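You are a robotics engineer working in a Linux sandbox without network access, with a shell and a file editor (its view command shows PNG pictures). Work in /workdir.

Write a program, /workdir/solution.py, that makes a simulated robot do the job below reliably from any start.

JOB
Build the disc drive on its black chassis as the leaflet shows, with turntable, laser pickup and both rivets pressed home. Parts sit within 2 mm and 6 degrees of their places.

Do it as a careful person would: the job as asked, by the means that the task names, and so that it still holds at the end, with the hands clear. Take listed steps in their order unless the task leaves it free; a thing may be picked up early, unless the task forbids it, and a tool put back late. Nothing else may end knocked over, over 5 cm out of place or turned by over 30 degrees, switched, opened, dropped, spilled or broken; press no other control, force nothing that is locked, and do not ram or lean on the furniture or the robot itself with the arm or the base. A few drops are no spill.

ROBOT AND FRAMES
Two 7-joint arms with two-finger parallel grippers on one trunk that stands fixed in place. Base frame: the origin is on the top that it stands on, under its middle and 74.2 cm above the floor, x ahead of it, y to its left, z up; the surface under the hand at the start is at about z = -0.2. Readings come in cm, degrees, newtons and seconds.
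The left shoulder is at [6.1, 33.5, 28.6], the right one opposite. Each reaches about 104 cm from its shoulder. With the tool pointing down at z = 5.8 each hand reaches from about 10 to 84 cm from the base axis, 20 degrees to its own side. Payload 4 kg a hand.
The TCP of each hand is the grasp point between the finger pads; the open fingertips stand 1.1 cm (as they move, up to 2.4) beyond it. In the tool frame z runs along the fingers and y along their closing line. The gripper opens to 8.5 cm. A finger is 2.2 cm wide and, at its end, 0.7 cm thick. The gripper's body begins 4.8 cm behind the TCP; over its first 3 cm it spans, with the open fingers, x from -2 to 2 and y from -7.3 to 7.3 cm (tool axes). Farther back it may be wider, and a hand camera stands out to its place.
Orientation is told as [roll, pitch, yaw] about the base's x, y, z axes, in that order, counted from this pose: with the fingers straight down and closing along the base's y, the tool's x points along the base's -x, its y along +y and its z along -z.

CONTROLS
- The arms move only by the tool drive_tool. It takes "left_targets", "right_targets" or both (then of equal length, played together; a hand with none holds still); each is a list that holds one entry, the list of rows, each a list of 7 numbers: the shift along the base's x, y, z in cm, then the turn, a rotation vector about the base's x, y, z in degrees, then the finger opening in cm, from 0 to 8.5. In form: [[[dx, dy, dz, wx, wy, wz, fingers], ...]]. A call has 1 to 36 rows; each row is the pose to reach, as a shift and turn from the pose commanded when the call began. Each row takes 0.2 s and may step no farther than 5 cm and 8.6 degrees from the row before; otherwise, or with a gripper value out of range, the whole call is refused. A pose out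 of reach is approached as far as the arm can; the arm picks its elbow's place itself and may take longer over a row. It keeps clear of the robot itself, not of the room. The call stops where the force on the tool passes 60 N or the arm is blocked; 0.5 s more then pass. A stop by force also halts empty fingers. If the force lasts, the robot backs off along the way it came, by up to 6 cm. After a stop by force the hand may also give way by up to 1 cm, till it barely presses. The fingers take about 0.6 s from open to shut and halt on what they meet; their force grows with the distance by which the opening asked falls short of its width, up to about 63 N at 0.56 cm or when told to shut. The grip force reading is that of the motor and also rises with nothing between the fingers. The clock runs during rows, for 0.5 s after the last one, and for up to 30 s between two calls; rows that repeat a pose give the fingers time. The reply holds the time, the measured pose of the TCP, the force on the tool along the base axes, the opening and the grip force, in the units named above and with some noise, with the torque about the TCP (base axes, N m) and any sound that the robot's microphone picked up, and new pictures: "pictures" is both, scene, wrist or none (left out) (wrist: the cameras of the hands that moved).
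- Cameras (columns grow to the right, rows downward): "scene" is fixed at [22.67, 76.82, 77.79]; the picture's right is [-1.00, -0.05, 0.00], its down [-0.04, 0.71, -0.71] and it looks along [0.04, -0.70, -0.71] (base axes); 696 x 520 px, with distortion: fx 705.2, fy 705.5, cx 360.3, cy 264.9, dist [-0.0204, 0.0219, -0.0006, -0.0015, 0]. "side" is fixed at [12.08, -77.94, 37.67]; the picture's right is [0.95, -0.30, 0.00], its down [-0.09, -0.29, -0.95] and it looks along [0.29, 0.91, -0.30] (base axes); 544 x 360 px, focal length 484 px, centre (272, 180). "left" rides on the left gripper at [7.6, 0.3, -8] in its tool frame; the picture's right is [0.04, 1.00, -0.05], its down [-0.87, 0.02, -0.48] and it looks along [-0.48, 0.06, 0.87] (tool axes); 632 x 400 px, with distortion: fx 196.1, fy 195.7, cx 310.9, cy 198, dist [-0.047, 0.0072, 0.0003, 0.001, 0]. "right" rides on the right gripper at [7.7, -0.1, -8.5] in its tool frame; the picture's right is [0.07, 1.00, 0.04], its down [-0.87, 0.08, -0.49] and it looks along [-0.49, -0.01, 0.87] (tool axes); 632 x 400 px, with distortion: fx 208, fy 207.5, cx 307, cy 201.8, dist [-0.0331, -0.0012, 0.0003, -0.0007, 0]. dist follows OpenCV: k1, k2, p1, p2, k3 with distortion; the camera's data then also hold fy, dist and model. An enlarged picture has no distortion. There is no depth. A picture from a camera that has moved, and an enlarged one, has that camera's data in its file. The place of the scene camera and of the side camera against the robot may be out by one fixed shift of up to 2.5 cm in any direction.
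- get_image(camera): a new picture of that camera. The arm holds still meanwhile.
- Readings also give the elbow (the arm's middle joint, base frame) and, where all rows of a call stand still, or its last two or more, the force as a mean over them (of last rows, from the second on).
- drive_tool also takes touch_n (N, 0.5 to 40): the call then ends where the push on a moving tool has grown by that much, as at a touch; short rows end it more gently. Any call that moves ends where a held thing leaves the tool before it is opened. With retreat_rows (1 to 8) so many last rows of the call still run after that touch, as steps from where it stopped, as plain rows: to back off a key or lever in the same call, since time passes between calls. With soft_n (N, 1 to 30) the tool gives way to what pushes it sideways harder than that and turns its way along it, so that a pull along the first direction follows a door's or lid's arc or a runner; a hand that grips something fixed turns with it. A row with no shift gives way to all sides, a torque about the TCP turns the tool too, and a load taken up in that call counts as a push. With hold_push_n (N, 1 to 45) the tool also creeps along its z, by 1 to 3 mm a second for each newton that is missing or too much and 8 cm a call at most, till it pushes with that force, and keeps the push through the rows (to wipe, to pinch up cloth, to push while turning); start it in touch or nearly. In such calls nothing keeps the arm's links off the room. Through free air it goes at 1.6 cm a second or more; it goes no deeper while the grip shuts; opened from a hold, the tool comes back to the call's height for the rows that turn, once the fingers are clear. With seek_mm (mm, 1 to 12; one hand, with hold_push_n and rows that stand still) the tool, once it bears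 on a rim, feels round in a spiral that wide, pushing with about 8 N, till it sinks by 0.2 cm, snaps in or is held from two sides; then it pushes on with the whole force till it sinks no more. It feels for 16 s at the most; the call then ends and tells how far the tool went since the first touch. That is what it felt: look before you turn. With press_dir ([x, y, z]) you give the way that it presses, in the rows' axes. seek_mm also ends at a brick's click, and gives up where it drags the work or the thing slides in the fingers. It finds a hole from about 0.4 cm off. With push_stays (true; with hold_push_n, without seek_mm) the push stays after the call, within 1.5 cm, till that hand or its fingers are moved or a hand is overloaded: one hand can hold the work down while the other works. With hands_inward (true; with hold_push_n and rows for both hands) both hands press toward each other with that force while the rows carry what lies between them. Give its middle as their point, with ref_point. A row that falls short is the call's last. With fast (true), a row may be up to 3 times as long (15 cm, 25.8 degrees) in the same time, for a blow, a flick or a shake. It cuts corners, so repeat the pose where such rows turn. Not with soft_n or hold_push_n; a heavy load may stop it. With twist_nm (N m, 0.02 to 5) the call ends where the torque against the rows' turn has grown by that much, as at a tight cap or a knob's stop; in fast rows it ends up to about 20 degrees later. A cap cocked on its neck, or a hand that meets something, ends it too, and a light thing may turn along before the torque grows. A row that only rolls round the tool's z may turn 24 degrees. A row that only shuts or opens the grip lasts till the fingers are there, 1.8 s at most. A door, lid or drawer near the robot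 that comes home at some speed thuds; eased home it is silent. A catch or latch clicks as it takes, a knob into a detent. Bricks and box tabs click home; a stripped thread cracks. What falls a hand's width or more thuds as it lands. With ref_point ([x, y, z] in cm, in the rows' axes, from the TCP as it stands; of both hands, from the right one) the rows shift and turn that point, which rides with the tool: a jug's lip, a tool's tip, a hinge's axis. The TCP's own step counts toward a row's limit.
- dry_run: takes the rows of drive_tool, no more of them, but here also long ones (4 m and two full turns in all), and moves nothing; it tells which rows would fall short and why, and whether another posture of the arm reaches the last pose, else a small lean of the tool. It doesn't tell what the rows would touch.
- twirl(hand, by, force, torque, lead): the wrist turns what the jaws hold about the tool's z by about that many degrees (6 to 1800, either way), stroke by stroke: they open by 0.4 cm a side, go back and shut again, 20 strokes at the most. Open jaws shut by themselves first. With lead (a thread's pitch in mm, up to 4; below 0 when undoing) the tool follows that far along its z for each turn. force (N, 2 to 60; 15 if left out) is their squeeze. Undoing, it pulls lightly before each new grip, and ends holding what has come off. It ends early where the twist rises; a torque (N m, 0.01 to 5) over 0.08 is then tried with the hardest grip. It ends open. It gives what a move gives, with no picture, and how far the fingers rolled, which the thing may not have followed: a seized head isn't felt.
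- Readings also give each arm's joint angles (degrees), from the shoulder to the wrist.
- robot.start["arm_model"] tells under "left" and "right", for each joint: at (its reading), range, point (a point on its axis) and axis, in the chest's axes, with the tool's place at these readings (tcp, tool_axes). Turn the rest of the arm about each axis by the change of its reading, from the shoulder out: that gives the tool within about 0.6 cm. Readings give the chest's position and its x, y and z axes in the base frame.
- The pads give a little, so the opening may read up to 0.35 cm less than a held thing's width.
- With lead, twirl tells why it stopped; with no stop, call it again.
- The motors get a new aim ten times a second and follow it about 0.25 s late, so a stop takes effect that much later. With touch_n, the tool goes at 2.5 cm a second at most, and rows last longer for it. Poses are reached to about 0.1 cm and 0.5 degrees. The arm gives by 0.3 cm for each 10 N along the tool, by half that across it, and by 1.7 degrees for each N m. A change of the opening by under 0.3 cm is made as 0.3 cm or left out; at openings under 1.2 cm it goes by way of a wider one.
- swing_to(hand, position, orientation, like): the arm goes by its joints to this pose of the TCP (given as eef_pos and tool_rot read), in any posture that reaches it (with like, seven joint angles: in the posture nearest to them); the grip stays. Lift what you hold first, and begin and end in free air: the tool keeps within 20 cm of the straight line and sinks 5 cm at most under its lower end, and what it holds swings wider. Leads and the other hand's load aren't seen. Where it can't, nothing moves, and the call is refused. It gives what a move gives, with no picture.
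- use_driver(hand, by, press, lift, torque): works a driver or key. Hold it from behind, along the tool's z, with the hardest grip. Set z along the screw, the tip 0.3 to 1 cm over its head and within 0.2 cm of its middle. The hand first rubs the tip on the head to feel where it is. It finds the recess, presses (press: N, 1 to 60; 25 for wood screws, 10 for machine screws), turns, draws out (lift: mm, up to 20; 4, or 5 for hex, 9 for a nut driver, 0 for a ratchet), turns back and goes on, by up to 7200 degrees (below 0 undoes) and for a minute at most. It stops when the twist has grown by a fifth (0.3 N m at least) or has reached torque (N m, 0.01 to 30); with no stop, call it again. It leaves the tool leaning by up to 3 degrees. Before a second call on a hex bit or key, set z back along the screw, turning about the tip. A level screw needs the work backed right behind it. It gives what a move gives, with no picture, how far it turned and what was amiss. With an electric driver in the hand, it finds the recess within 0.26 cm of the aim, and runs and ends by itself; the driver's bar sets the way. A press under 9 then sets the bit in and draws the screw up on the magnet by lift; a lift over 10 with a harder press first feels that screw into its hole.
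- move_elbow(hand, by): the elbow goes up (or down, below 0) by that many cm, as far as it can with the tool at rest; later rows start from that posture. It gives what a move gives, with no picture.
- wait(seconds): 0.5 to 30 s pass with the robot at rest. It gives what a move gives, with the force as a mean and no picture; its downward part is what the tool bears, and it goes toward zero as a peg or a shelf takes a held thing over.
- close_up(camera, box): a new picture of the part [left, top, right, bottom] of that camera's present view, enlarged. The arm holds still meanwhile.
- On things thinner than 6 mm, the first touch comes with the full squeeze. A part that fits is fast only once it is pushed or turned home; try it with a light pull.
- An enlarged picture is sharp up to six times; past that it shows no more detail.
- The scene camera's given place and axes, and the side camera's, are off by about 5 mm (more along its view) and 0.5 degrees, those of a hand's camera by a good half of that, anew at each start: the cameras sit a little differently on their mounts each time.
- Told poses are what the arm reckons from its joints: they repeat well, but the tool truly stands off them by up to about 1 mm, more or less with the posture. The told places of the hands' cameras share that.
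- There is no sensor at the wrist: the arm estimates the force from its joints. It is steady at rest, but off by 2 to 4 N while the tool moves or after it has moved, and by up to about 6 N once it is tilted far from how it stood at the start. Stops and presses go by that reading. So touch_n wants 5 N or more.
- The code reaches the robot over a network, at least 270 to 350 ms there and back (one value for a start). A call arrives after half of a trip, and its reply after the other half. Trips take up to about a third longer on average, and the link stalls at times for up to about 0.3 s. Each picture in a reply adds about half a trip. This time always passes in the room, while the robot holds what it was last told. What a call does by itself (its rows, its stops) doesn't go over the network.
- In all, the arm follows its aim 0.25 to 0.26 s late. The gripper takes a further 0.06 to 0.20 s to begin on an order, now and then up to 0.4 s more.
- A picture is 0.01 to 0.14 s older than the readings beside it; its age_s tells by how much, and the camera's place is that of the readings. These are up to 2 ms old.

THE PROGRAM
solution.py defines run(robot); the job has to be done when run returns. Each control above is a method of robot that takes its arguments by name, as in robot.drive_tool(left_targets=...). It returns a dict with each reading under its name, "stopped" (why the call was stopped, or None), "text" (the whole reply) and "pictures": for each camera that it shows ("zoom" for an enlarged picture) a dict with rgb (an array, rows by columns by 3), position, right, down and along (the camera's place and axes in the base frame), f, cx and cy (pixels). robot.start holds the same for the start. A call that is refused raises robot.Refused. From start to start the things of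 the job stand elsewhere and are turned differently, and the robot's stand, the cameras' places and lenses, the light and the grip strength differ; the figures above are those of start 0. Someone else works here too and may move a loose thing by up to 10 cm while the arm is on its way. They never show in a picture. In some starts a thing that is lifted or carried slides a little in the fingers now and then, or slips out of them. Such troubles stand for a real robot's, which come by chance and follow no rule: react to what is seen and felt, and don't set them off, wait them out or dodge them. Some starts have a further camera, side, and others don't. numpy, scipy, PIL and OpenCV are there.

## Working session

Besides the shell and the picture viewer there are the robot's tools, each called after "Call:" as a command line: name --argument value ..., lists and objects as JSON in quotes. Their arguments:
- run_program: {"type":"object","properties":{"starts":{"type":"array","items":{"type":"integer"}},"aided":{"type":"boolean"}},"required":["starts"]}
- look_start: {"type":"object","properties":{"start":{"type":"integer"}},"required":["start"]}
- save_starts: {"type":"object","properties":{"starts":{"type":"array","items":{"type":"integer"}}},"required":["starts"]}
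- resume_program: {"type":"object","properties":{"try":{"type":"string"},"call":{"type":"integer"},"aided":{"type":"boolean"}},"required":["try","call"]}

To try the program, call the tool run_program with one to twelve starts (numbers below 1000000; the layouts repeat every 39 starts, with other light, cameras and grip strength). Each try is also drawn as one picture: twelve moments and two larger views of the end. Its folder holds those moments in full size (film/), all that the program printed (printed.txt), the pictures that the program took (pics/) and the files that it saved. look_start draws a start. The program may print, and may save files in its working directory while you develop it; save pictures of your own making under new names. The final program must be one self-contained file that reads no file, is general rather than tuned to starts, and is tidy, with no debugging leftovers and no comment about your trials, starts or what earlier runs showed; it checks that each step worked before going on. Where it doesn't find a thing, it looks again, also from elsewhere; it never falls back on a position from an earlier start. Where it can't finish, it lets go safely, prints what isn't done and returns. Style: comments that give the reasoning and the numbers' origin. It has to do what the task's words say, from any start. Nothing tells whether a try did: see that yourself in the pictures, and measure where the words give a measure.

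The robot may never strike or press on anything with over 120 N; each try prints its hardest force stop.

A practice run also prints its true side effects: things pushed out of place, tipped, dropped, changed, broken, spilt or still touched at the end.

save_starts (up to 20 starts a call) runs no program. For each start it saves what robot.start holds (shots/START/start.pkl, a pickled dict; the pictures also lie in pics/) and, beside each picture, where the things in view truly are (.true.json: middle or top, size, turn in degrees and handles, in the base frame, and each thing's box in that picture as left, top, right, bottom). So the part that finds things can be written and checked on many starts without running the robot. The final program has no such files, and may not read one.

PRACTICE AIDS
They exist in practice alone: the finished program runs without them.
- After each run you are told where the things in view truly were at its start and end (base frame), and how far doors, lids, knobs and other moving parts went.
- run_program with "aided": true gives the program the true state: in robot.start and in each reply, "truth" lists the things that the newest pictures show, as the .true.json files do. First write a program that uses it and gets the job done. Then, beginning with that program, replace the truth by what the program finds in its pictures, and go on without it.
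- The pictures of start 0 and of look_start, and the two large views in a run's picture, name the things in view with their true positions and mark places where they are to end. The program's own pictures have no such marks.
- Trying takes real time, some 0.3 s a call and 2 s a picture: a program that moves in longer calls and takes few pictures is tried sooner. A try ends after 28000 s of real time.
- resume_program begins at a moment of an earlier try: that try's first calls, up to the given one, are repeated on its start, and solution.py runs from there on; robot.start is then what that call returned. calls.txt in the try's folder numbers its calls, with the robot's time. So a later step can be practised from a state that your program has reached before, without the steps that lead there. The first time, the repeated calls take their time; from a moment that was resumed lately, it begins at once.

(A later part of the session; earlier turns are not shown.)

```bash
cd /workdir && wc dev/src/*.py && cat dev/src/90_job.py
```

```text
    88    289   2187 dev/src/00_head.py
   181    947   7925 dev/src/10_shape.py
   157   1207   8860 dev/src/20_parts.py
   298   2123  16547 dev/src/30_vision.py
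   261   1867  13716 dev/src/40_arm.py
   149   1047   8128 dev/src/50_room.py
   131    780   6786 dev/src/60_setup.py
   194   1173  10224 dev/src/70_survey.py
   194   1645  11705 dev/src/80_plan.py
   386   2211  19598 dev/src/90_job.py
  2039  13289 105676 total


# ------------------------------------------------------------------------------------------------
# The job
# ------------------------------------------------------------------------------------------------

TOUCH = 7       # the force reading is off by up to 4 N on the move
PRESSES = 12, 22, 32, 39, 45    # push fits take up to about 36 N; 45 is the most that the arm holds
FAILURES = 11   # how often a part may go wrong before the job is given up
# How a part may have moved between the pads, along the closing line as y: as they shut on it; and
# since then not at all, by sliding up or down, or also by turning.
ON_GRIPPING = (0.08, 0.15, 0.04, 0.1, 0.1, 0.5), (0.2, 0.2, 0.08, 1, 4, 0.5)
ON_THE_WAY = (0.003, 0.003, 0.003, 0.03, 0.03, 0.1), (0.003, 0.003, 0.5, 0.03, 0.03, 0.1), (0.1, 0.05, 0.2, 1.5, 6, 0.5)


class Job:
    def __init__(self, room):
        self.room, self.survey = room, Survey(room)
        self.chassis = room.things['chassis']       # as it was last seen well
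        self.size = self.chassis.size

    # Seats

    def seat(self, part):
        return Body(part.shape, self.room.things['chassis'].pose @ shift(self.size * np.array(part.seat)), self.size)

    def seat_for(self, part, body):
        """The body in its seat, turned no more than it needs to be."""
        seat = self.seat(part)
        if not part.shape.round:
            return body.at(min(alike(seat), key=lambda pose: norm(change(body.pose, pose)[3:])))
        end = np.sign(body.axis[2]) if part.shape.twofold else 1
        upright = body.at(moved(body.pose, turned=swing(body.axis, end * Z)))
        return body.at(moved(upright.pose, seat.middle - upright.middle))

    def off_seat(self, part, body):
        """How far a body is beside its seat, above it and turned from it."""
        goal = self.seat_for(part, body)
        off = body.middle - goal.middle
        return norm(off[:2]), off[2], norm(change(goal.pose, body.pose)[3:])

    def on_pin(self, part, body):
        aside, above, turned = self.off_seat(part, body)
        return aside < 0.25 and turned < 12 and -0.35 < above < 0.8 * self.size * part.entry

    # Looking

    def sight_seat(self, part):
        """Measures the seat with the same camera from the same pose as the held part, so their errors
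        cancel. A hand that leans over with a rivet hides most of the chassis, but sees the hole itself."""
        room = self.room
        load = [room.arm.load] if room.arm.held else []
        picture = room.see(self.seat(part).middle, 9, 'chassis')
        picture.blockers += load
        found = fit([picture], self.chassis, (0.3, 0.3, 0.1, 0.1, 0.1, 1), 0.25)
        dbg('chassis', found.match, found.score, change(self.chassis.pose, found.body.pose))
        show(picture, found.body)
        if found.score > 130:
            self.chassis = found.body
        room.things['chassis'] = self.chassis
        if load and part.shape is RIVET:
            hole = Body(RIVET_HOLE, self.seat(part).pose, self.size)
            picture = room.arm.look(hole.middle, 2)
            picture.blockers, sight = load, unit(picture.eye - hole.middle)
            found = fit([picture], slide(picture, hole, 0.25, sight)[1], (0.1, 0.1, *[0.001] * 4), 0.1,
                        axes=turn(swing(Z, sight))[:3, :3])
            dbg('hole', found.match, found.score, found.body.middle - hole.middle, angle(sight, Z))
            show(picture, found.body)
            if found.match > 0.6 and angle(sight, Z) < 70:
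                room.things['chassis'] = self.chassis.at(moved(self.chassis.pose, found.body.middle - hole.middle))

    def in_hand(self, part, freedoms, gain=1.2):
        """Measures how the part sits in the fingers. A wider freedom has to fit better by this gain."""
        arm, best = self.room.arm, None
        picture = self.room.see_part(part, arm.load)
        expected, axes = arm.load, turn((heading(arm.pose[:3, 1]) - 90) * Z)[:3, :3]
        for freedom in freedoms:
            found = refit(picture, expected, freedom, (0, -0.45, 0.45, 0.9) if freedom[2] > 0.1 else (0,), axes)
            dbg('in hand', found.match, found.rim, found.score, change(expected.pose, found.body.pose))
            if not best or found.match > gain * best.match:
                best = found
        show(picture, best.body)
        if best.match < 0.25:
            raise Trouble("the %s doesn't show between the fingers" % part.name)
        arm.held = best.body.at(inv(arm.pose) @ best.body.pose)

    def behold(self, part):
        """Measures how a part sits on its pin, from where the hand is, or else from better places."""
        room, eyes = self.room, []
        goal = self.seat_for(part, room.things[part])
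        for _ in range(3):
            if eyes:
                room.view_from(goal.middle, 16 + goal.radius, unlike=eyes + [goal.middle + Z])
            picture = room.see_part(part, goal)
            eyes.append(picture.eye)
            found = refit(picture, goal, (0.01, 0.01, 0.5, 3, 3, 1), np.arange(0, 0.8 * part.entry, 0.4))
            dbg('behold', found.match, found.rim, found.score, change(goal.pose, found.body.pose))
            show(picture, found.body)
            if found.match > 0.42 and self.on_pin(part, found.body):
                room.things[part] = found.body
                return
        self.survey.lose(part, goal.middle)
        raise Trouble("the %s didn't stay in its seat" % part.name)

    # Handling

    def come_down(self, part, goal):
        arm = self.room.arm
        touched = arm.straight(goal, 0.3, touch_n=TOUCH)
        if not arm.near(goal, 0.2 if touched else 0.3, 2):
            if touched:
                self.survey.lose(part, self.room.things[part].middle)
            raise Trouble("the fingers didn't get down to the %s" % part.name)

    def take_hold(self, part, plan):
        """0.4 less than its width holds a rigid part with 20 to 40 N. A damper gets only a few newtons:
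        squeezed by a tenth, its hole is narrower than its pin. Fingers that shut farther than the part
        is wide have got no more than its brink, so it lies lower than it seemed to."""
        room, arm = self.room, plan.arm
        squeezes, enough = ((0.08, 0.12, 0.17, 0.3), 1.3) if part.soft else ((0.4, 0.5, 0.7), 7)
        for squeeze in squeezes:
            arm.fingers(plan.width - squeeze)
            dbg('gripped', plan.width, arm.width, arm.grip)
            if arm.grip > enough and (part.soft or arm.width > plan.width - 0.3 * squeeze):
                return
            arm.fingers(plan.pick.opening)
            if not part.soft:
                height = arm.pose[2, 3]
                if arm.straight(moved(arm.command, -0.25 * Z), 0.06, touch_n=TOUCH):
                    arm.straight(moved(arm.command, 0.1 * Z))
                room.things[part] = room.things[part].at(moved(room.things[part].pose, (arm.pose[2, 3] - height) * Z))
        raise Trouble('the fingers missed the %s' % part.name)

    def pick(self, part, plan):
        room, arm, body = self.room, plan.arm, self.room.things[part]
        arm.fingers(plan.pick.opening)
        room.travel(arm, poised(plan.pick.pose))
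        picture = room.see_part(part, body)
        freedom = (0.13, 0.13, 0.06, 0.1, 0.1, 1)
        found = fit([picture], body, freedom)
        if found.match < 0.45:      # the two arms may disagree by more than a fit reaches
            found = best_of([found, fit([picture], slide(picture, body, 0.7)[1], freedom)])
        dbg('before grip', found.match, found.rim, found.score, change(body.pose, found.body.pose))
        show(picture, found.body)
        if found.match < 0.3:
            self.survey.lose(part, body.middle)
            raise Trouble("the %s isn't where it was" % part.name)
        if found.score > 20:    # else too little of it shows to improve on what is known
            room.things[part] = found.body
        goal = room.things[part].pose @ inv(body.pose) @ plan.pick.pose
        if not arm.near(poised(goal), 0.2 * (plan.pick.opening - plan.width), 1):
            arm.settle(poised(goal), 0.1)
        self.come_down(part, goal)
        self.take_hold(part, plan)
        arm.held = body.at(inv(arm.pose) @ room.things.pop(part).pose)
        self.in_hand(part, ON_GRIPPING)
        arm.straight(moved(arm.pose, LIFT * Z), 1)

    def let_go(self, part, opening):
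        arm = self.room.arm
        self.room.things[part], arm.held = arm.load, None
        arm.fingers(opening)
        arm.straight(moved(arm.pose, 3.5 * Z), 1.2)

    def set_down(self, part, goals, place):
        room, arm = self.room, self.room.arm
        room.travel(arm, moved(place.pose, goals.hover * Z))
        arm.straight(moved(place.pose, place.lift * Z), 0.2, touch_n=TOUCH)
        self.let_go(part, place.opening)
        self.survey.lost_at[part] = room.things[part].middle

    def nudge(self, part):
        room = self.room
        push = plan_nudge(room, part)
        if not push:
            raise Trouble("the fingers can't get at the %s" % part.name)
        arm, opening, start, end = push
        dbg('nudge', arm.side, opening, change(start, end))
        arm.fingers(opening)
        room.travel(arm, poised(start))
        self.come_down(part, start)
        arm.straight(end, 0.4, touch_n=TOUCH)
        self.survey.lose(part, room.things[part].middle + change(start, arm.pose)[:3])
        arm.straight(moved(arm.pose, 3.5 * Z - 0.3 * unit(change(start, end)[:3])), 1.2)

    def lower(self, part, goal, lift, sway):
        """Lowers the held part onto its pin, till lift above the tool's goal; tells whether it went on.

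        The fits are closer than the arm is true, and a part sticks on its chamfer rather than slide down
        it. So over the first 0.6 the tool may sway by 0.15, along the petals of a flower.
        """
        arm, entry = self.room.arm, self.size * part.entry
        if sway:
            t = np.linspace(0, 1, 36)
            path = np.c_[0.15 * np.sin(8 * np.pi * t)[:, None] * circle(36), np.maximum(entry + 0.1 - 0.7 * t, lift)]
            arm.drive([moved(goal, step) for step in path], touch_n=TOUCH)
            dbg('swayed', change(goal, arm.pose))
            self.in_hand(part, ON_THE_WAY, gain=1.05)   # it may give way in the fingers before the arm feels it
            dbg('half', *self.off_seat(part, arm.load))
            if not self.on_pin(part, arm.load):
                return False
        target = moved(goal, lift * Z)
        for _ in range(3):      # the arm gives way to the drag of a tight fit, so what is left is asked for again
            touched = arm.straight(target, 0.15, touch_n=TOUCH)
            above = arm.pose[2, 3] - goal[2, 3]
            target = moved(arm.command, (lift - above) * Z)
            if touched or above < lift + 0.12:
                break
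        dbg('down', change(goal, arm.pose), 'entry', entry, 'lift', lift)
        return above < max(entry - 0.33, lift + 0.12)

    def ease(self, unloaded):
        """Takes the push off the held part, since a light one that is let go under load springs away.
        It falls by about 25 N to the cm."""
        arm = self.room.arm
        for _ in range(3):
            push = arm.force[2] - unloaded
            dbg('load', push)
            if push < 3.5:
                return
            arm.straight(moved(arm.command, push / 25 * Z), 0.15)

    def feel_in(self, part):
        """Lets the held part feel round for its way in; tells whether it found it."""
        arm = self.room.arm
        arm.drive([arm.command] * 2, hold_push_n=10, seek_mm=3, press_dir=[0, 0, -1])
        self.in_hand(part, ON_THE_WAY)
        dbg('sought', *self.off_seat(part, arm.load))
        return self.off_seat(part, arm.load)[1] < self.size * part.entry - 0.3

    def insert(self, part, goals, place):
        """Lines the part up over its seat by sight and lowers it. If it comes to bear on the pin or the
        rim it is lined up afresh, and at last made to feel for the way in."""
        room, arm, entry = self.room, self.room.arm, self.size * part.entry
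        room.travel(arm, moved(place.pose, goals.hover * Z))
        for attempt in range(3):
            self.in_hand(part, ON_THE_WAY, gain=1 if attempt else 1.2)
            self.sight_seat(part)
            goal = self.seat_for(part, arm.load).pose @ inv(arm.held.pose)
            if norm(change(place.pose, goal)[3:]) > 12:
                raise Trouble('the %s has turned in the fingers' % part.name)
            arm.settle(moved(goal, (entry + 0.3) * Z), 0.05)
            unloaded = arm.force[2]
            # A part that was pushed up in the fingers doesn't take them deeper than was planned.
            lift = min(place.lift + max(place.pose[2, 3] - goal[2, 3] - 0.1, 0), entry / 2)
            sway = attempt or part.shape in (RIVET, DAMPER)
            if self.lower(part, goal, lift, sway) or attempt == 2 and not part.soft and self.feel_in(part):
                self.ease(unloaded)
                return self.let_go(part, place.opening)
            if not arm.holding:
                raise Trouble('the %s slipped out' % part.name)
            arm.straight(moved(goal, goals.hover * Z), 0.6)
        raise Trouble("the %s doesn't go in" % part.name)

    def press(self, part, forces):
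        """Presses the part down with the fingertips, harder each time till it snaps home.
        Tells how far above its seat it then feels."""
        room, seat = self.room, self.seat(part)
        height, gap = self.size * np.array(part.face)
        top = moved(seat.pose, (height + fingertip(gap)) * Z)
        tools = np.array([top @ turn(yaw * Z) @ DOWN for yaw in range(0, 360, 15 if part.shape.round else 180)])
        arm = room.arm
        gaps = room.clearances(hand_balls(gap, arm.mount), tools, part, far=0.5).min(1)
        tool = tools[np.argmin(posture_costs(arm, tools) + arm.effort(tools) - 20 * gaps)]
        arm.fingers(gap)
        hover = (self.size * part.entry + 0.5) * Z
        room.travel(arm, moved(tool, hover))
        self.sight_seat(part)
        tool = moved(tool, self.seat(part).middle - seat.middle)
        arm.settle(moved(tool, hover), 0.08)
        # Under load the arm also bends away from its shoulder, and drags the part askew with 0.3 of the
        # force. A push that leans as much toward the shoulder comes out straight.
        way, snaps = -unit(Z + 0.3 * unit((tool[:3, 3] - arm.shoulder) * (1, 1, 0))), arm.snaps
        arm.straight(moved(tool, -0.2 * Z), 0.15, touch_n=TOUCH)
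        dbg('touched', change(tool, arm.pose))
        for force in forces:
            arm.drive([arm.command] * 4, hold_push_n=force, press_dir=way.tolist())
            if arm.snaps > snaps:
                break
        dbg('pressed', change(tool, arm.pose), force)
        felt = arm.pose[2, 3] - tool[2, 3]
        arm.straight(moved(arm.command, -(0.06 * force + 0.3) * way), 1)    # as far as the arm gave way
        arm.straight(moved(arm.command, 3 * Z), 1.2)
        return felt

    # Steps

    def snaps(self):
        return sum(arm.snaps for arm in self.room.arms)

    def bring(self, part, whim):
        """Gets a part onto its pin. One that can't go there in one grip is first put down in the open,
        and one that can't be gripped is first pushed out of its corner."""
        room = self.room
        for _ in range(4):
            body = self.survey.inspect(part)
            dbg('lies', body.middle, angle(body.axis, Z), body.lowest - room.table)
            if self.on_pin(part, body):
                return
            for goals, put in ((seat_goals(part, self.seat(part)), self.insert),
                               (resting_goals(room, part, body), self.set_down)):
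                plan = plan_move(room, part, goals, whim)
                if plan:
                    dbg('plan', put == self.insert, plan.cost, plan.arm.side, angle(plan.pick.pose[:3, 2], -Z), angle(plan.place.pose[:3, 2], -Z), plan.place.lift)
                    self.pick(part, plan)
                    put(part, goals, plan.place)
                    if put == self.insert:
                        return self.behold(part)
                    break
            else:
                self.nudge(part)
        raise Trouble("the %s doesn't come to lie handily" % part.name)

    def send_home(self, part, snaps):
        """Takes a part that is on its pin all the way down. A push fit is home once it has been heard
        to snap; snaps is the count from before the part was touched."""
        things = self.room.things
        if part.push_fit:
            self.press(part, PRESSES if self.snaps() == snaps else PRESSES[:2])
            self.behold(part)
            if self.snaps() == snaps:
                raise Trouble("the %s hasn't snapped home" % part.name)
        else:
            _, above, turned = self.off_seat(part, things[part])
            if (above > 0.2 or turned > 5) and self.press(part, PRESSES[:1]) > 0.2:
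                raise Trouble("the %s doesn't go all the way down" % part.name)
        things[part] = self.seat_for(part, things[part])
        if part.shape is BRIDGE:    # a hand that brings a rivet may see more of it than of the chassis
            things['chassis'] = self.chassis = Body(CHASSIS.joined(things.pop(part).shape, part.seat), self.chassis.pose, self.size)

    def recover(self, part):
        """Frees the hand after trouble: what it still holds is set down, what it lost is noted as lost."""
        room, arm = self.room, self.room.arm
        if arm.held and arm.holding:
            arm.straight(moved(arm.pose, 3 * Z), 1)
            goals = resting_goals(room, part, arm.held)
            place = plan_release(room, part, arm.width + 0.2, goals)
            try:
                if place and arm.holding:
                    return self.set_down(part, goals, place)
            except Trouble:
                pass
        if arm.held:
            if arm.holding:
                arm.straight(moved(arm.pose, (room.table - arm.load.lowest) * Z), 0.4, touch_n=TOUCH)
            self.survey.lose(part, arm.load.middle)
            arm.held = None
        arm.fingers(arm.width + 0.5)
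        if room.clearances(room.bulk(arm), arm.pose[None]).min() < 2:
            arm.straight(moved(arm.pose, 3 * Z), 1.5)

    def install(self, part):
        snaps = self.snaps()
        for failures in range(FAILURES):
            dbg('==', part.name, failures)
            try:
                if failures % 3 == 2:       # something else may have been moved into the way
                    self.room.park()
                    self.survey.take_stock()
                self.bring(part, whim=min(failures, 2))
                self.send_home(part, snaps)
                return self.survey.loose.remove(part)
            except (Trouble, self.room.arm.robot.Refused) as trouble:
                print('Trying again: %s.' % trouble)
                dbg('TROUBLE', trouble)
                self.recover(part)
        raise Trouble("the %s couldn't be fitted" % part.name)


def run(robot):
    room = Room(robot)
    loose = PARTS
    try:
        set_up(room)
        job = Job(room)
        loose = job.survey.loose
        job.survey.take_stock()
        for part in PARTS:
            job.install(part)
    except (Trouble, robot.Refused) as trouble:
        print('Stopped: %s.' % trouble)
    try:
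        room.park()
    except (Trouble, robot.Refused) as trouble:
        print('Not parked: %s.' % trouble)
    print('Not done: %s.' % ', '.join(part.name for part in loose) if loose else 'The drive is built.')
```

```bash
cd /workdir && cat dev/src/00_head.py dev/src/10_shape.py dev/src/20_parts.py
```

```text
"""Builds the disc drive on its chassis.

Every thing is known as a small solid model. Its pose is measured by fitting the model's edges to
enlarged pictures from the hand cameras, and the same models keep the hands clear of the room.
Lengths are in cm, angles in degrees, forces in N. Poses are 4 x 4 matrices in the base frame.
"""
import collections
import colorsys
import functools
import itertools

import cv2
import numpy as np
from scipy.optimize import least_squares
from scipy.spatial.transform import Rotation

X, Y, Z = np.eye(3)


# ------------------------------------------------------------------------------------------------
# Poses
# ------------------------------------------------------------------------------------------------

def unit(v):
    return v / np.maximum(np.linalg.norm(v, axis=-1, keepdims=True), 1e-12)


def norm(v):
    return np.sqrt(np.einsum('...i,...i', v, v))


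def shift(v):
    T = np.eye(4)
    T[:3, 3] = v
    return T


def turn(v):
    """The turn by a rotation vector in degrees."""
    T = np.eye(4)
    T[:3, :3] = cv2.Rodrigues(np.radians(np.asarray(v, float)))[0]
    return T


def turn_of(T):
    return Rotation.from_matrix(T[..., :3, :3]).as_rotvec(degrees=True)


def moved(T, by=(0, 0, 0), turned=(0, 0, 0)):
    """T shifted, and turned about its own origin, along the base axes."""
    out = turn(turned) @ T
    out[:3, 3] = T[:3, 3] + by
    return out


def change(A, B):
    """The shift and turn that take pose A to pose B, as six numbers."""
    return np.r_[B[:3, 3] - A[:3, 3], turn_of(B @ inv(A))]


def inv(T):
    return np.linalg.inv(T)


def apply(T, points):
    return np.asarray(points, float) @ T[:3, :3].T + T[:3, 3]


def angle(a, b):
    return np.degrees(np.arccos(np.clip((unit(a) * unit(b)).sum(-1), -1, 1)))


def wrap(degrees):
    return (degrees + 180) % 360 - 180


def heading(v):
    return np.degrees(np.arctan2(v[..., 1], v[..., 0]))


def swing(a, b):
    """The shortest turn that takes direction a to direction b, as a rotation vector."""
    return unit(np.cross(a, b)) * angle(a, b)[..., None]


def circle(n):
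    a = 2 * np.pi * np.arange(n) / n
    return np.c_[np.cos(a), np.sin(a)]


# ------------------------------------------------------------------------------------------------
# Solid models
# ------------------------------------------------------------------------------------------------

class Shape:
    """A rigid thing made of upright boxes and turned pieces, with points along its edges."""

    def __init__(self, spacing, toothed=False, twofold=False):
        self.spacing = spacing
        self.toothed = toothed
        self.twofold = twofold              # looks the same after half a turn (a round shape: end over end)
        self.boxes = np.zeros((0, 6))       # lower corner, upper corner
        self.cones = np.zeros((0, 6))       # x, y, lower radius, upper radius, lower z, upper z
        self.points = np.zeros((0, 3))
        self.tangents = np.zeros((0, 3))

    def line(self, a, b):
        points, tangents = self._along(np.array(a, float), np.array(b, float))
        self.points, self.tangents = np.r_[self.points, points], np.r_[self.tangents, tangents]
        return self

    def _along(self, a, b):
        """Long edges get fewer points to the cm, lest they outvote the small features that pin a pose down."""
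        n = max(1, int(min(norm(b - a), np.sqrt(2 * norm(b - a))) / self.spacing))
        return a + np.outer((np.arange(n) + 0.5) / n, b - a), np.tile(unit(b - a), (n, 1))

    def ring(self, r, z, at=(0, 0)):
        a = np.linspace(0, 2 * np.pi, max(12, int(2 * np.pi * r / self.spacing)), endpoint=False)
        self.points = np.r_[self.points, np.c_[at[0] + r * np.cos(a), at[1] + r * np.sin(a), z + 0 * a]]
        self.tangents = np.r_[self.tangents, np.c_[-np.sin(a), np.cos(a), 0 * a]]
        return self

    def rectangle(self, xs, ys, z):
        for x in xs:
            self.line((x, ys[0], z), (x, ys[1], z))
        for y in ys:
            self.line((xs[0], y, z), (xs[1], y, z))
        return self

    def box(self, xs, ys, zs, edges=True):
        self.boxes = np.r_[self.boxes, [[min(xs), min(ys), min(zs), max(xs), max(ys), max(zs)]]]
        if edges:
            for z in zs:
                self.rectangle(xs, ys, z)
            for x, y in itertools.product(xs, ys):
                self.line((x, y, zs[0]), (x, y, zs[1]))
        return self

    def turned(self, profile, at=(0, 0)):
        """A round piece, from its outline as (radius, z) pairs from the bottom up."""
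        for (r0, z0), (r1, z1) in zip(profile, profile[1:]):
            if z1 > z0:
                self.cones = np.r_[self.cones, [[*at, r0, r1, z0, z1]]]
        for r, z in profile:
            self.ring(r, z, at)
        return self

    def joined(self, other, at):
        both = Shape(self.spacing)
        both.boxes = np.r_[self.boxes, other.boxes + (*at, *at)]
        both.cones = np.r_[self.cones, other.cones + (at[0], at[1], 0, 0, at[2], at[2])]
        both.points, both.tangents = np.r_[self.points, other.points + at], np.r_[self.tangents, other.tangents]
        return both

    def edges(self, eye):
        """Points and tangents of all edges, with the flanks of the round pieces as seen from eye."""
        points, tangents = [self.points], [self.tangents]
        for x, y, r0, r1, z0, z1 in self.cones:
            far = np.hypot(eye[0] - x, eye[1] - y)
            cosine = (r0 + (r1 - r0) * (eye[2] - z0) / (z1 - z0)) / max(far, 1e-6)
            if abs(cosine) < 1 and z1 - z0 > 0.15:
                for a in np.arctan2(eye[1] - y, eye[0] - x) + np.array([-1, 1]) * np.arccos(cosine):
                    out = np.array([np.cos(a), np.sin(a), 0])
                    p, t = self._along((x, y, z0) + r0 * out, (x, y, z1) + r1 * out)
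                    points.append(p)
                    tangents.append(t)
        return np.concatenate(points), np.concatenate(tangents)

    def hides(self, points, eye, grow=-0.02):
        """Which points the solid hides from eye. It is shrunk a little, so that its own edges show."""
        p = points[:, None]
        d = eye - p
        d = np.where(abs(d) < 1e-9, 1e-9, d)
        a, b = (self.boxes[:, :3] - grow - p) / d, (self.boxes[:, 3:] + grow - p) / d
        enter, leave = np.minimum(a, b).max(2), np.maximum(a, b).min(2)
        hidden = (np.maximum(enter, 0) < np.minimum(leave, 1)).any(1)

        c = self.cones
        off = p[..., :2] - c[:, :2]
        dd, od = (d[..., :2] ** 2).sum(2), (off * d[..., :2]).sum(2)
        root = np.sqrt(np.maximum(od ** 2 - dd * ((off ** 2).sum(2) - (c[:, 2:4].min(1) + grow) ** 2), 0))
        a, b = (c[:, 4] - grow - p[..., 2]) / d[..., 2], (c[:, 5] + grow - p[..., 2]) / d[..., 2]
        enter = np.maximum((-od - root) / dd, np.minimum(a, b))
        leave = np.minimum((-od + root) / dd, np.maximum(a, b))
        return hidden | (np.maximum(enter, 0) < np.minimum(leave, 1)).any(1)

    def distance(self, points):
        """The signed distance of points from the solid."""
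        p, b, c = points.T.copy()[:, None], self.boxes.T[..., None], self.cones.T[..., None]
        best = np.full(len(points), np.inf)
        for out in (np.maximum(b[:3] - p, p - b[3:]),
                    np.array([np.hypot(*(p[:2] - c[:2])) - c[2:4].max(0), np.maximum(c[4] - p[2], p[2] - c[5])])):
            each = np.sqrt((np.maximum(out, 0) ** 2).sum(0)) + np.minimum(out.max(0), 0)
            best = np.minimum(best, each.min(0, initial=np.inf))
        return best

    @property
    def round(self):
        return not len(self.boxes)

    def pieces(self):
        """The corners of each convex piece."""
        return ([np.array(list(itertools.product(*zip(box[:3], box[3:])))) for box in self.boxes]
                + [np.c_[(x, y) + np.r_[r0 * circle(32), r1 * circle(32)], np.repeat((z0, z1), 32)]
                   for x, y, r0, r1, z0, z1 in self.cones])

    def bounds(self):
        corners = np.concatenate(self.pieces)
        return corners.min(0), corners.max(0)

    def radius(self):
        return float(norm(self.points - np.mean(self.bounds, 0)).max() + self.spacing)


class Body:
    """A shape at a pose and a size."""

    def __init__(self, shape, pose, size=1.0):
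        self.shape, self.pose, self.size = shape, pose, size

    def at(self, pose):
        return Body(self.shape, pose, self.size)

    def scaled(self, factor, eye):
        """A larger or smaller body that looks just the same from eye."""
        return Body(self.shape, moved(self.pose, (factor - 1) * (self.pose[:3, 3] - eye)), self.size * factor)

    def levelled(self):
        """The body turned about its middle till its axis points straight up or down."""
        upright = turn(swing(self.axis, np.copysign(1, self.axis[2]) * Z))
        return self.at(shift(self.middle) @ upright @ shift(-self.middle) @ self.pose)

    def world(self, points):
        return apply(self.pose, np.asarray(points, float) * self.size)

    def local(self, points):
        return (points - self.pose[:3, 3]) @ self.pose[:3, :3] / self.size

    def middle(self):
        return self.world(np.mean(self.shape.bounds, 0))

    @property
    def radius(self):
        return self.size * self.shape.radius

    @property
    def axis(self):
        return self.pose[:3, 2]

    @property
    def lowest(self):
        return self.world(self.shape.points)[:, 2].min()

    def hides(self, points, eye, grow=-0.02):
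        return self.shape.hides(self.local(points), self.local(eye), grow)

    def distance(self, points, far=np.inf):
        """Signed distances; points more than far outside the bounds get a quick lower limit."""
        p = self.local(points)
        low, high = self.shape.bounds
        out = functools.reduce(np.maximum, np.maximum(low - p, p - high).T) * self.size
        near = out < far
        if near.any():
            out[near] = self.shape.distance(p[near]) * self.size
        return out


# ------------------------------------------------------------------------------------------------
# The kit. Its lengths are read off enlarged pictures and scaled to a chassis 22.4 long; all pieces
# share one size factor, which is measured anew. In the chassis's frame x runs to the right as the
# leaflet draws it, y away from the reader, and z up from the board.
# ------------------------------------------------------------------------------------------------

FLOOR, BOSS, TOWER = 1.2, 2.05, 5.4     # heights of the chassis's floor, pulley boss and towers
GEAR_PINS = (-6.2, -3.4, 2.7), (-7.4, -0.33, 3.3), (-6.2, 2.3, 3.85)
DAMPER_PINS = [(x, y, 3.45) for x in (-1.8, 7.4) for y in (2.0, -2.0)]
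RIVET_HOLES = (0, 5.2), (0, -5.2)
BOARD_THICK, PLATE = 0.9, 0.4           # thickness of the board and of the bridge


def chassis_shape():
    shape = Shape(0.1).box((-11.2, 11.2), (-7.3, 7.3), (0, 0.8))
    shape.box((-10.5, 10.5), (-6.5, 6.5), (0, FLOOR), edges=False)
    for wall, z in (0, 0.8), (0, 1.82), (0.24, 1.82), (0.24, FLOOR):
        shape.rectangle((wall - 10.5, 10.5 - wall), (wall - 6.5, 6.5 - wall), z)
    for side in (-1, 1):
        shape.box((side * 10.26, side * 10.5), (-6.5, 6.5), (0, 1.82), edges=False)
        shape.box((-10.5, 10.5), (side * 6.26, side * 6.5), (0, 1.82), edges=False)
        shape.box((-1.8, 1.8), (side * 4.4, side * 6), (FLOOR, TOWER)).ring(0.32, TOWER, (0, side * 5.2))
        shape.turned([(0.2, TOWER), (0.2, 5.8), (0.12, 6)], (side * 1.2, side * 5.2))
    for x, y, top in (*GEAR_PINS, *DAMPER_PINS):
        shape.turned([(0.25, FLOOR), (0.25, top - 0.25), (0.165, top)], (x, y))
    shape.turned([(0.6, FLOOR), (0.6, BOSS)], GEAR_PINS[2][:2])
    return shape.turned([(1.2, FLOOR), (1.2, 2.48), (1.1, 2.58)], (-4, 4.8))


def frame_shape():
    shape = Shape(0.1).box((-5.54, 5.54), (-2.68, 2.68), (0, 0.27)).box((0.4, 2.8), (-1.48, 1.48), (0.5, 0.98))
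    shape.turned([(1.18, 0.27), (1.18, 1.07), (0.19, 1.07), (0.19, 1.65), (0.12, 1.8)], (-2.8, 0))
    for side in (-1, 1):
        shape.box((-3.56, 3.56), (side * 2.68, side * 2.81), (0, 1.23))
        shape.ring(0.295, 0.27, (4.6, side * 2)).ring(0.295, 0.27, (-4.6, side * 2))
        shape.turned([(0.2, 0.98), (0.2, 1.45), (0.13, 1.6)], (2, side * 0.8))
    for x in (-0.85, 3.93):
        shape.box((x - 0.15, x + 0.15), (-1.37, 1.37), (0.27, 0.93))
    return shape


def bridge_shape():
    shape = Shape(0.1, twofold=True).box((-2.2, 2.2), (-6.2, 6.2), (0, PLATE)).ring(1.38, PLATE)
    for side in (-1, 1):
        shape.box((side * 2.02, side * 2.2), (-3.98, 3.98), (PLATE, 1.06))
        shape.ring(0.335, PLATE, (0, side * 5.2)).ring(0.22, PLATE, (side * 1.2, side * 5.2))
    return shape


def damper_shape():
    half = [(0.745, 0), (0.8, 0.055), (0.8, 0.445), (0.73, 0.515), (0.6, 0.515)]
    return bored(Shape(0.09, twofold=True).turned(half + [(r, 1.41 - z) for r, z in half[::-1]]))


def pickup_shape():
    shape = Shape(0.08).box((-1.2, 1.2), (-1.5, 1.5), (0, 1.2)).box((0.2, 1.12), (-1.33, 1.33), (1.2, 1.28))
    shape.ring(0.3, 0, (0.4, 0.8)).ring(0.3, 0, (0.4, -0.8))
    return shape.turned([(0.53, 1.2), (0.53, 1.35), (0.3, 1.35), (0.21, 1.42)], (-0.5, 0))


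def wheel_shape(lower, disc, hub, toothed=False):
    """Up to three cylinders on one another, each as (radius, top). Teeth count to half their depth."""
    profile = [(lower[0], 0), lower] if lower[1] else []
    profile += [(disc[0], lower[1]), disc, (hub[0], disc[1]), (hub[0], hub[1] - 0.06), (hub[0] - 0.06, hub[1])]
    return Shape(0.09, toothed).turned(profile)


def bored(shape):
    return shape.ring(0.28, 0).ring(0.28, shape.cones[-1, 5])


CHASSIS = chassis_shape()
BOARD = Shape(0.5).box((-29, 29), (-15.8, 13.8), (-BOARD_THICK, 0))
BLOCK = Shape(0.5).box((-11.55, -2.5), (-14.25, -11.4), (0, 1.7))      # the wooden one that is fixed to the board
# The leaflet, from the middle of its lower edge, with the dark plan view that is printed on it.
LEAFLET = Shape(0.2).box((-21, 21), (0, 30.2), (-0.05, 0)).rectangle((7.7, 18), (1, 7.8), 0)
LEAFLET_LEAN = 60
LEAFLET_BULK = Shape(5).box((-22, 22), (-0.5, 31.5), (-20, 0.5))     # with its prop and a margin
LEAFLET_STRIP = Shape(5).box((-40, 40), (-0.5, 35), (-20, 0.5))      # wherever behind the board it stands
# What lies round the work place isn't looked at, so the hands keep high over it, and short of the wall.
OUTSKIRTS = (Shape(9).box((-120, -46), (-40, 40), (0, 18)).box((46, 120), (-40, 40), (0, 18))
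             .box((-46, 46), (24, 40), (0, 18)).box((-46, 46), (33, 40), (0, 120)))
BRIDGE, DAMPER = bridge_shape(), damper_shape()
RIVET = Shape(0.08).turned([(0.21, 0), (0.3, 0.15), (0.3, 1.3), (0.65, 1.3), (0.65, 2.24), (0.59, 2.3)])
RIVET_HOLE = Shape(0.04).turned([(0.335, 1.29), (0.335, 1.3)])      # its mouth, in the frame of a seated rivet
TURNTABLE = Shape(0.08).turned([(1.4, 0), (1.4, 0.91), (0.72, 0.91), (0.58, 1.32)])

# Hue, how far it may stray, and the range of saturation. They are wide, since glare pales a colour.
COLOURS = {'red': (355, 35, 0.2, 1), 'orange': (26, 22, 0.45, 1), 'yellow': (52, 20, 0.2, 1),
           'green': (135, 28, 0.18, 1), 'blue': (220, 22, 0.38, 1), 'white': (0, 180, 0, 0.25),
           'grey': (0, 180, 0, 0.5)}


class Hold:
    """A place for the fingers. Its frame has the closing line as y; the pads touch along its z."""

    def __init__(self, width, low, high, at=(0, 0), turned=(0, 0, 0), cost=0.0):
        self.width, self.length, self.cost = width, high - low, cost
        self.frame = shift((*at, (low + high) / 2)) @ turn(turned)


class Part:
    """seat is where its underside ends up; entry is how far above that it first meets its pin or hole.
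    face is the height at which it can be pressed down and the gap to leave between the fingertips
    for that. mark is a colour and where it shows, for a part that is otherwise grey."""

    def __init__(self, name, shape, colour, seat, entry, holds, face=None, push_fit=False, mark=None):
        self.name, self.shape, self.colour, self.seat, self.entry = name, shape, colour, seat, entry
        self.holds, self.face, self.push_fit, self.mark = holds, face, push_fit, mark
        self.soft = shape is DAMPER

    def like(self, other):
        return self.shape is other.shape and self.colour == other.colour


def damper(name, colour, pin):
    return Part(name, DAMPER, colour, (*pin[:2], FLOOR), pin[2] - FLOOR,
                [Hold(1.6, 0, 1.4), Hold(1.4, 0.1, 1.3, turned=90 * X, cost=1)], face=(1.4, 0.9))     # astride the pin


def rivet(name, hole):
    return Part(name, RIVET, 'white', (*hole, TOWER + PLATE - 1.3), 1.3,
                [Hold(1.3, 1.3, 2.2), Hold(2.3, 0.9, 1.4, turned=90 * X, cost=1)], face=(2.3, 0), push_fit=True)


def wheel(name, colour, pin, foot, lower, disc, hub, toothed=False):
    return Part(name, bored(wheel_shape(lower, disc, hub, toothed)), colour, (*pin[:2], foot), pin[2] - foot,
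                [Hold(2 * hub[0], disc[1], hub[1]), Hold(2 * disc[0] - 0.15 * toothed, lower[1], disc[1], cost=3)],
                face=(hub[1], 0))


# The leaflet's steps 2 to 9. The frame lies on the 1.4 high dampers, and carries the next two parts.
DECK = FLOOR + 1.4
PARTS = [
    wheel('large gear', 'white', GEAR_PINS[0], FLOOR, (0, 0), (2.4, 0.78), (0.8, 1.9), toothed=True),
    wheel('double gear', 'yellow', GEAR_PINS[1], FLOOR, (0.88, 0.85), (2.1, 1.4), (0.7, 2.4), toothed=True),
    wheel('belt pulley', 'red', GEAR_PINS[2], BOSS, (0.78, 0.71), (1.9, 1.17), (0.7, 2.22)),
    damper('rear blue damper', 'blue', DAMPER_PINS[0]),
    damper('front blue damper', 'blue', DAMPER_PINS[1]),
    damper('rear orange damper', 'orange', DAMPER_PINS[2]),
    damper('front orange damper', 'orange', DAMPER_PINS[3]),
    Part('motor frame', frame_shape(), 'grey', (2.8, 0, DECK), DAMPER_PINS[0][2] - DECK,
         [Hold(5.7, 0, 1.2, (x, 0), cost=abs(x) / 2) for x in (0.7, 2.5, -2.5)], face=(1.23, 4.8)),    # on its rails
    Part('turntable', TURNTABLE, 'grey', (0, 0, DECK + 1.05), 0.75,
         [Hold(2.8, 0, 0.9), Hold(1.3, 0.15, 1.15, turned=90 * X, cost=3)],
         face=(1.3, 0), push_fit=True, mark=('yellow', (0, 0, 1.3))),
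    Part('laser pickup', pickup_shape(), 'grey', (4.4, 0, DECK + 1.0), 0.6,
         [Hold(3.0, 0, 1.2), Hold(2.4, 0, 1.2, turned=90 * Z)],
         face=(1.2, 1.5), push_fit=True, mark=('green', (0.7, 0, 1.28))),     # astride the lens
    Part('clamp bridge', BRIDGE, 'grey', (0, 0, TOWER), 0.6,
         [Hold(4.4, 0, 1.1, (0, y), 90 * Z, cost=abs(y) / 2) for y in (0, 2.5, -2.5)], face=(PLATE, 5)),
    Part('disc clamper', wheel_shape((1.25, 0.63), (1.66, 0.96), (0.77, 2.0)), 'green', (0, 0, TOWER + PLATE - 0.63), 0.63,
         [Hold(1.6, 0.97, 2.0), Hold(3.4, 0.55, 1.05, cost=3)], face=(2.0, 0)),
    rivet('rear rivet', RIVET_HOLES[0]),
    rivet('front rivet', RIVET_HOLES[1])]
```

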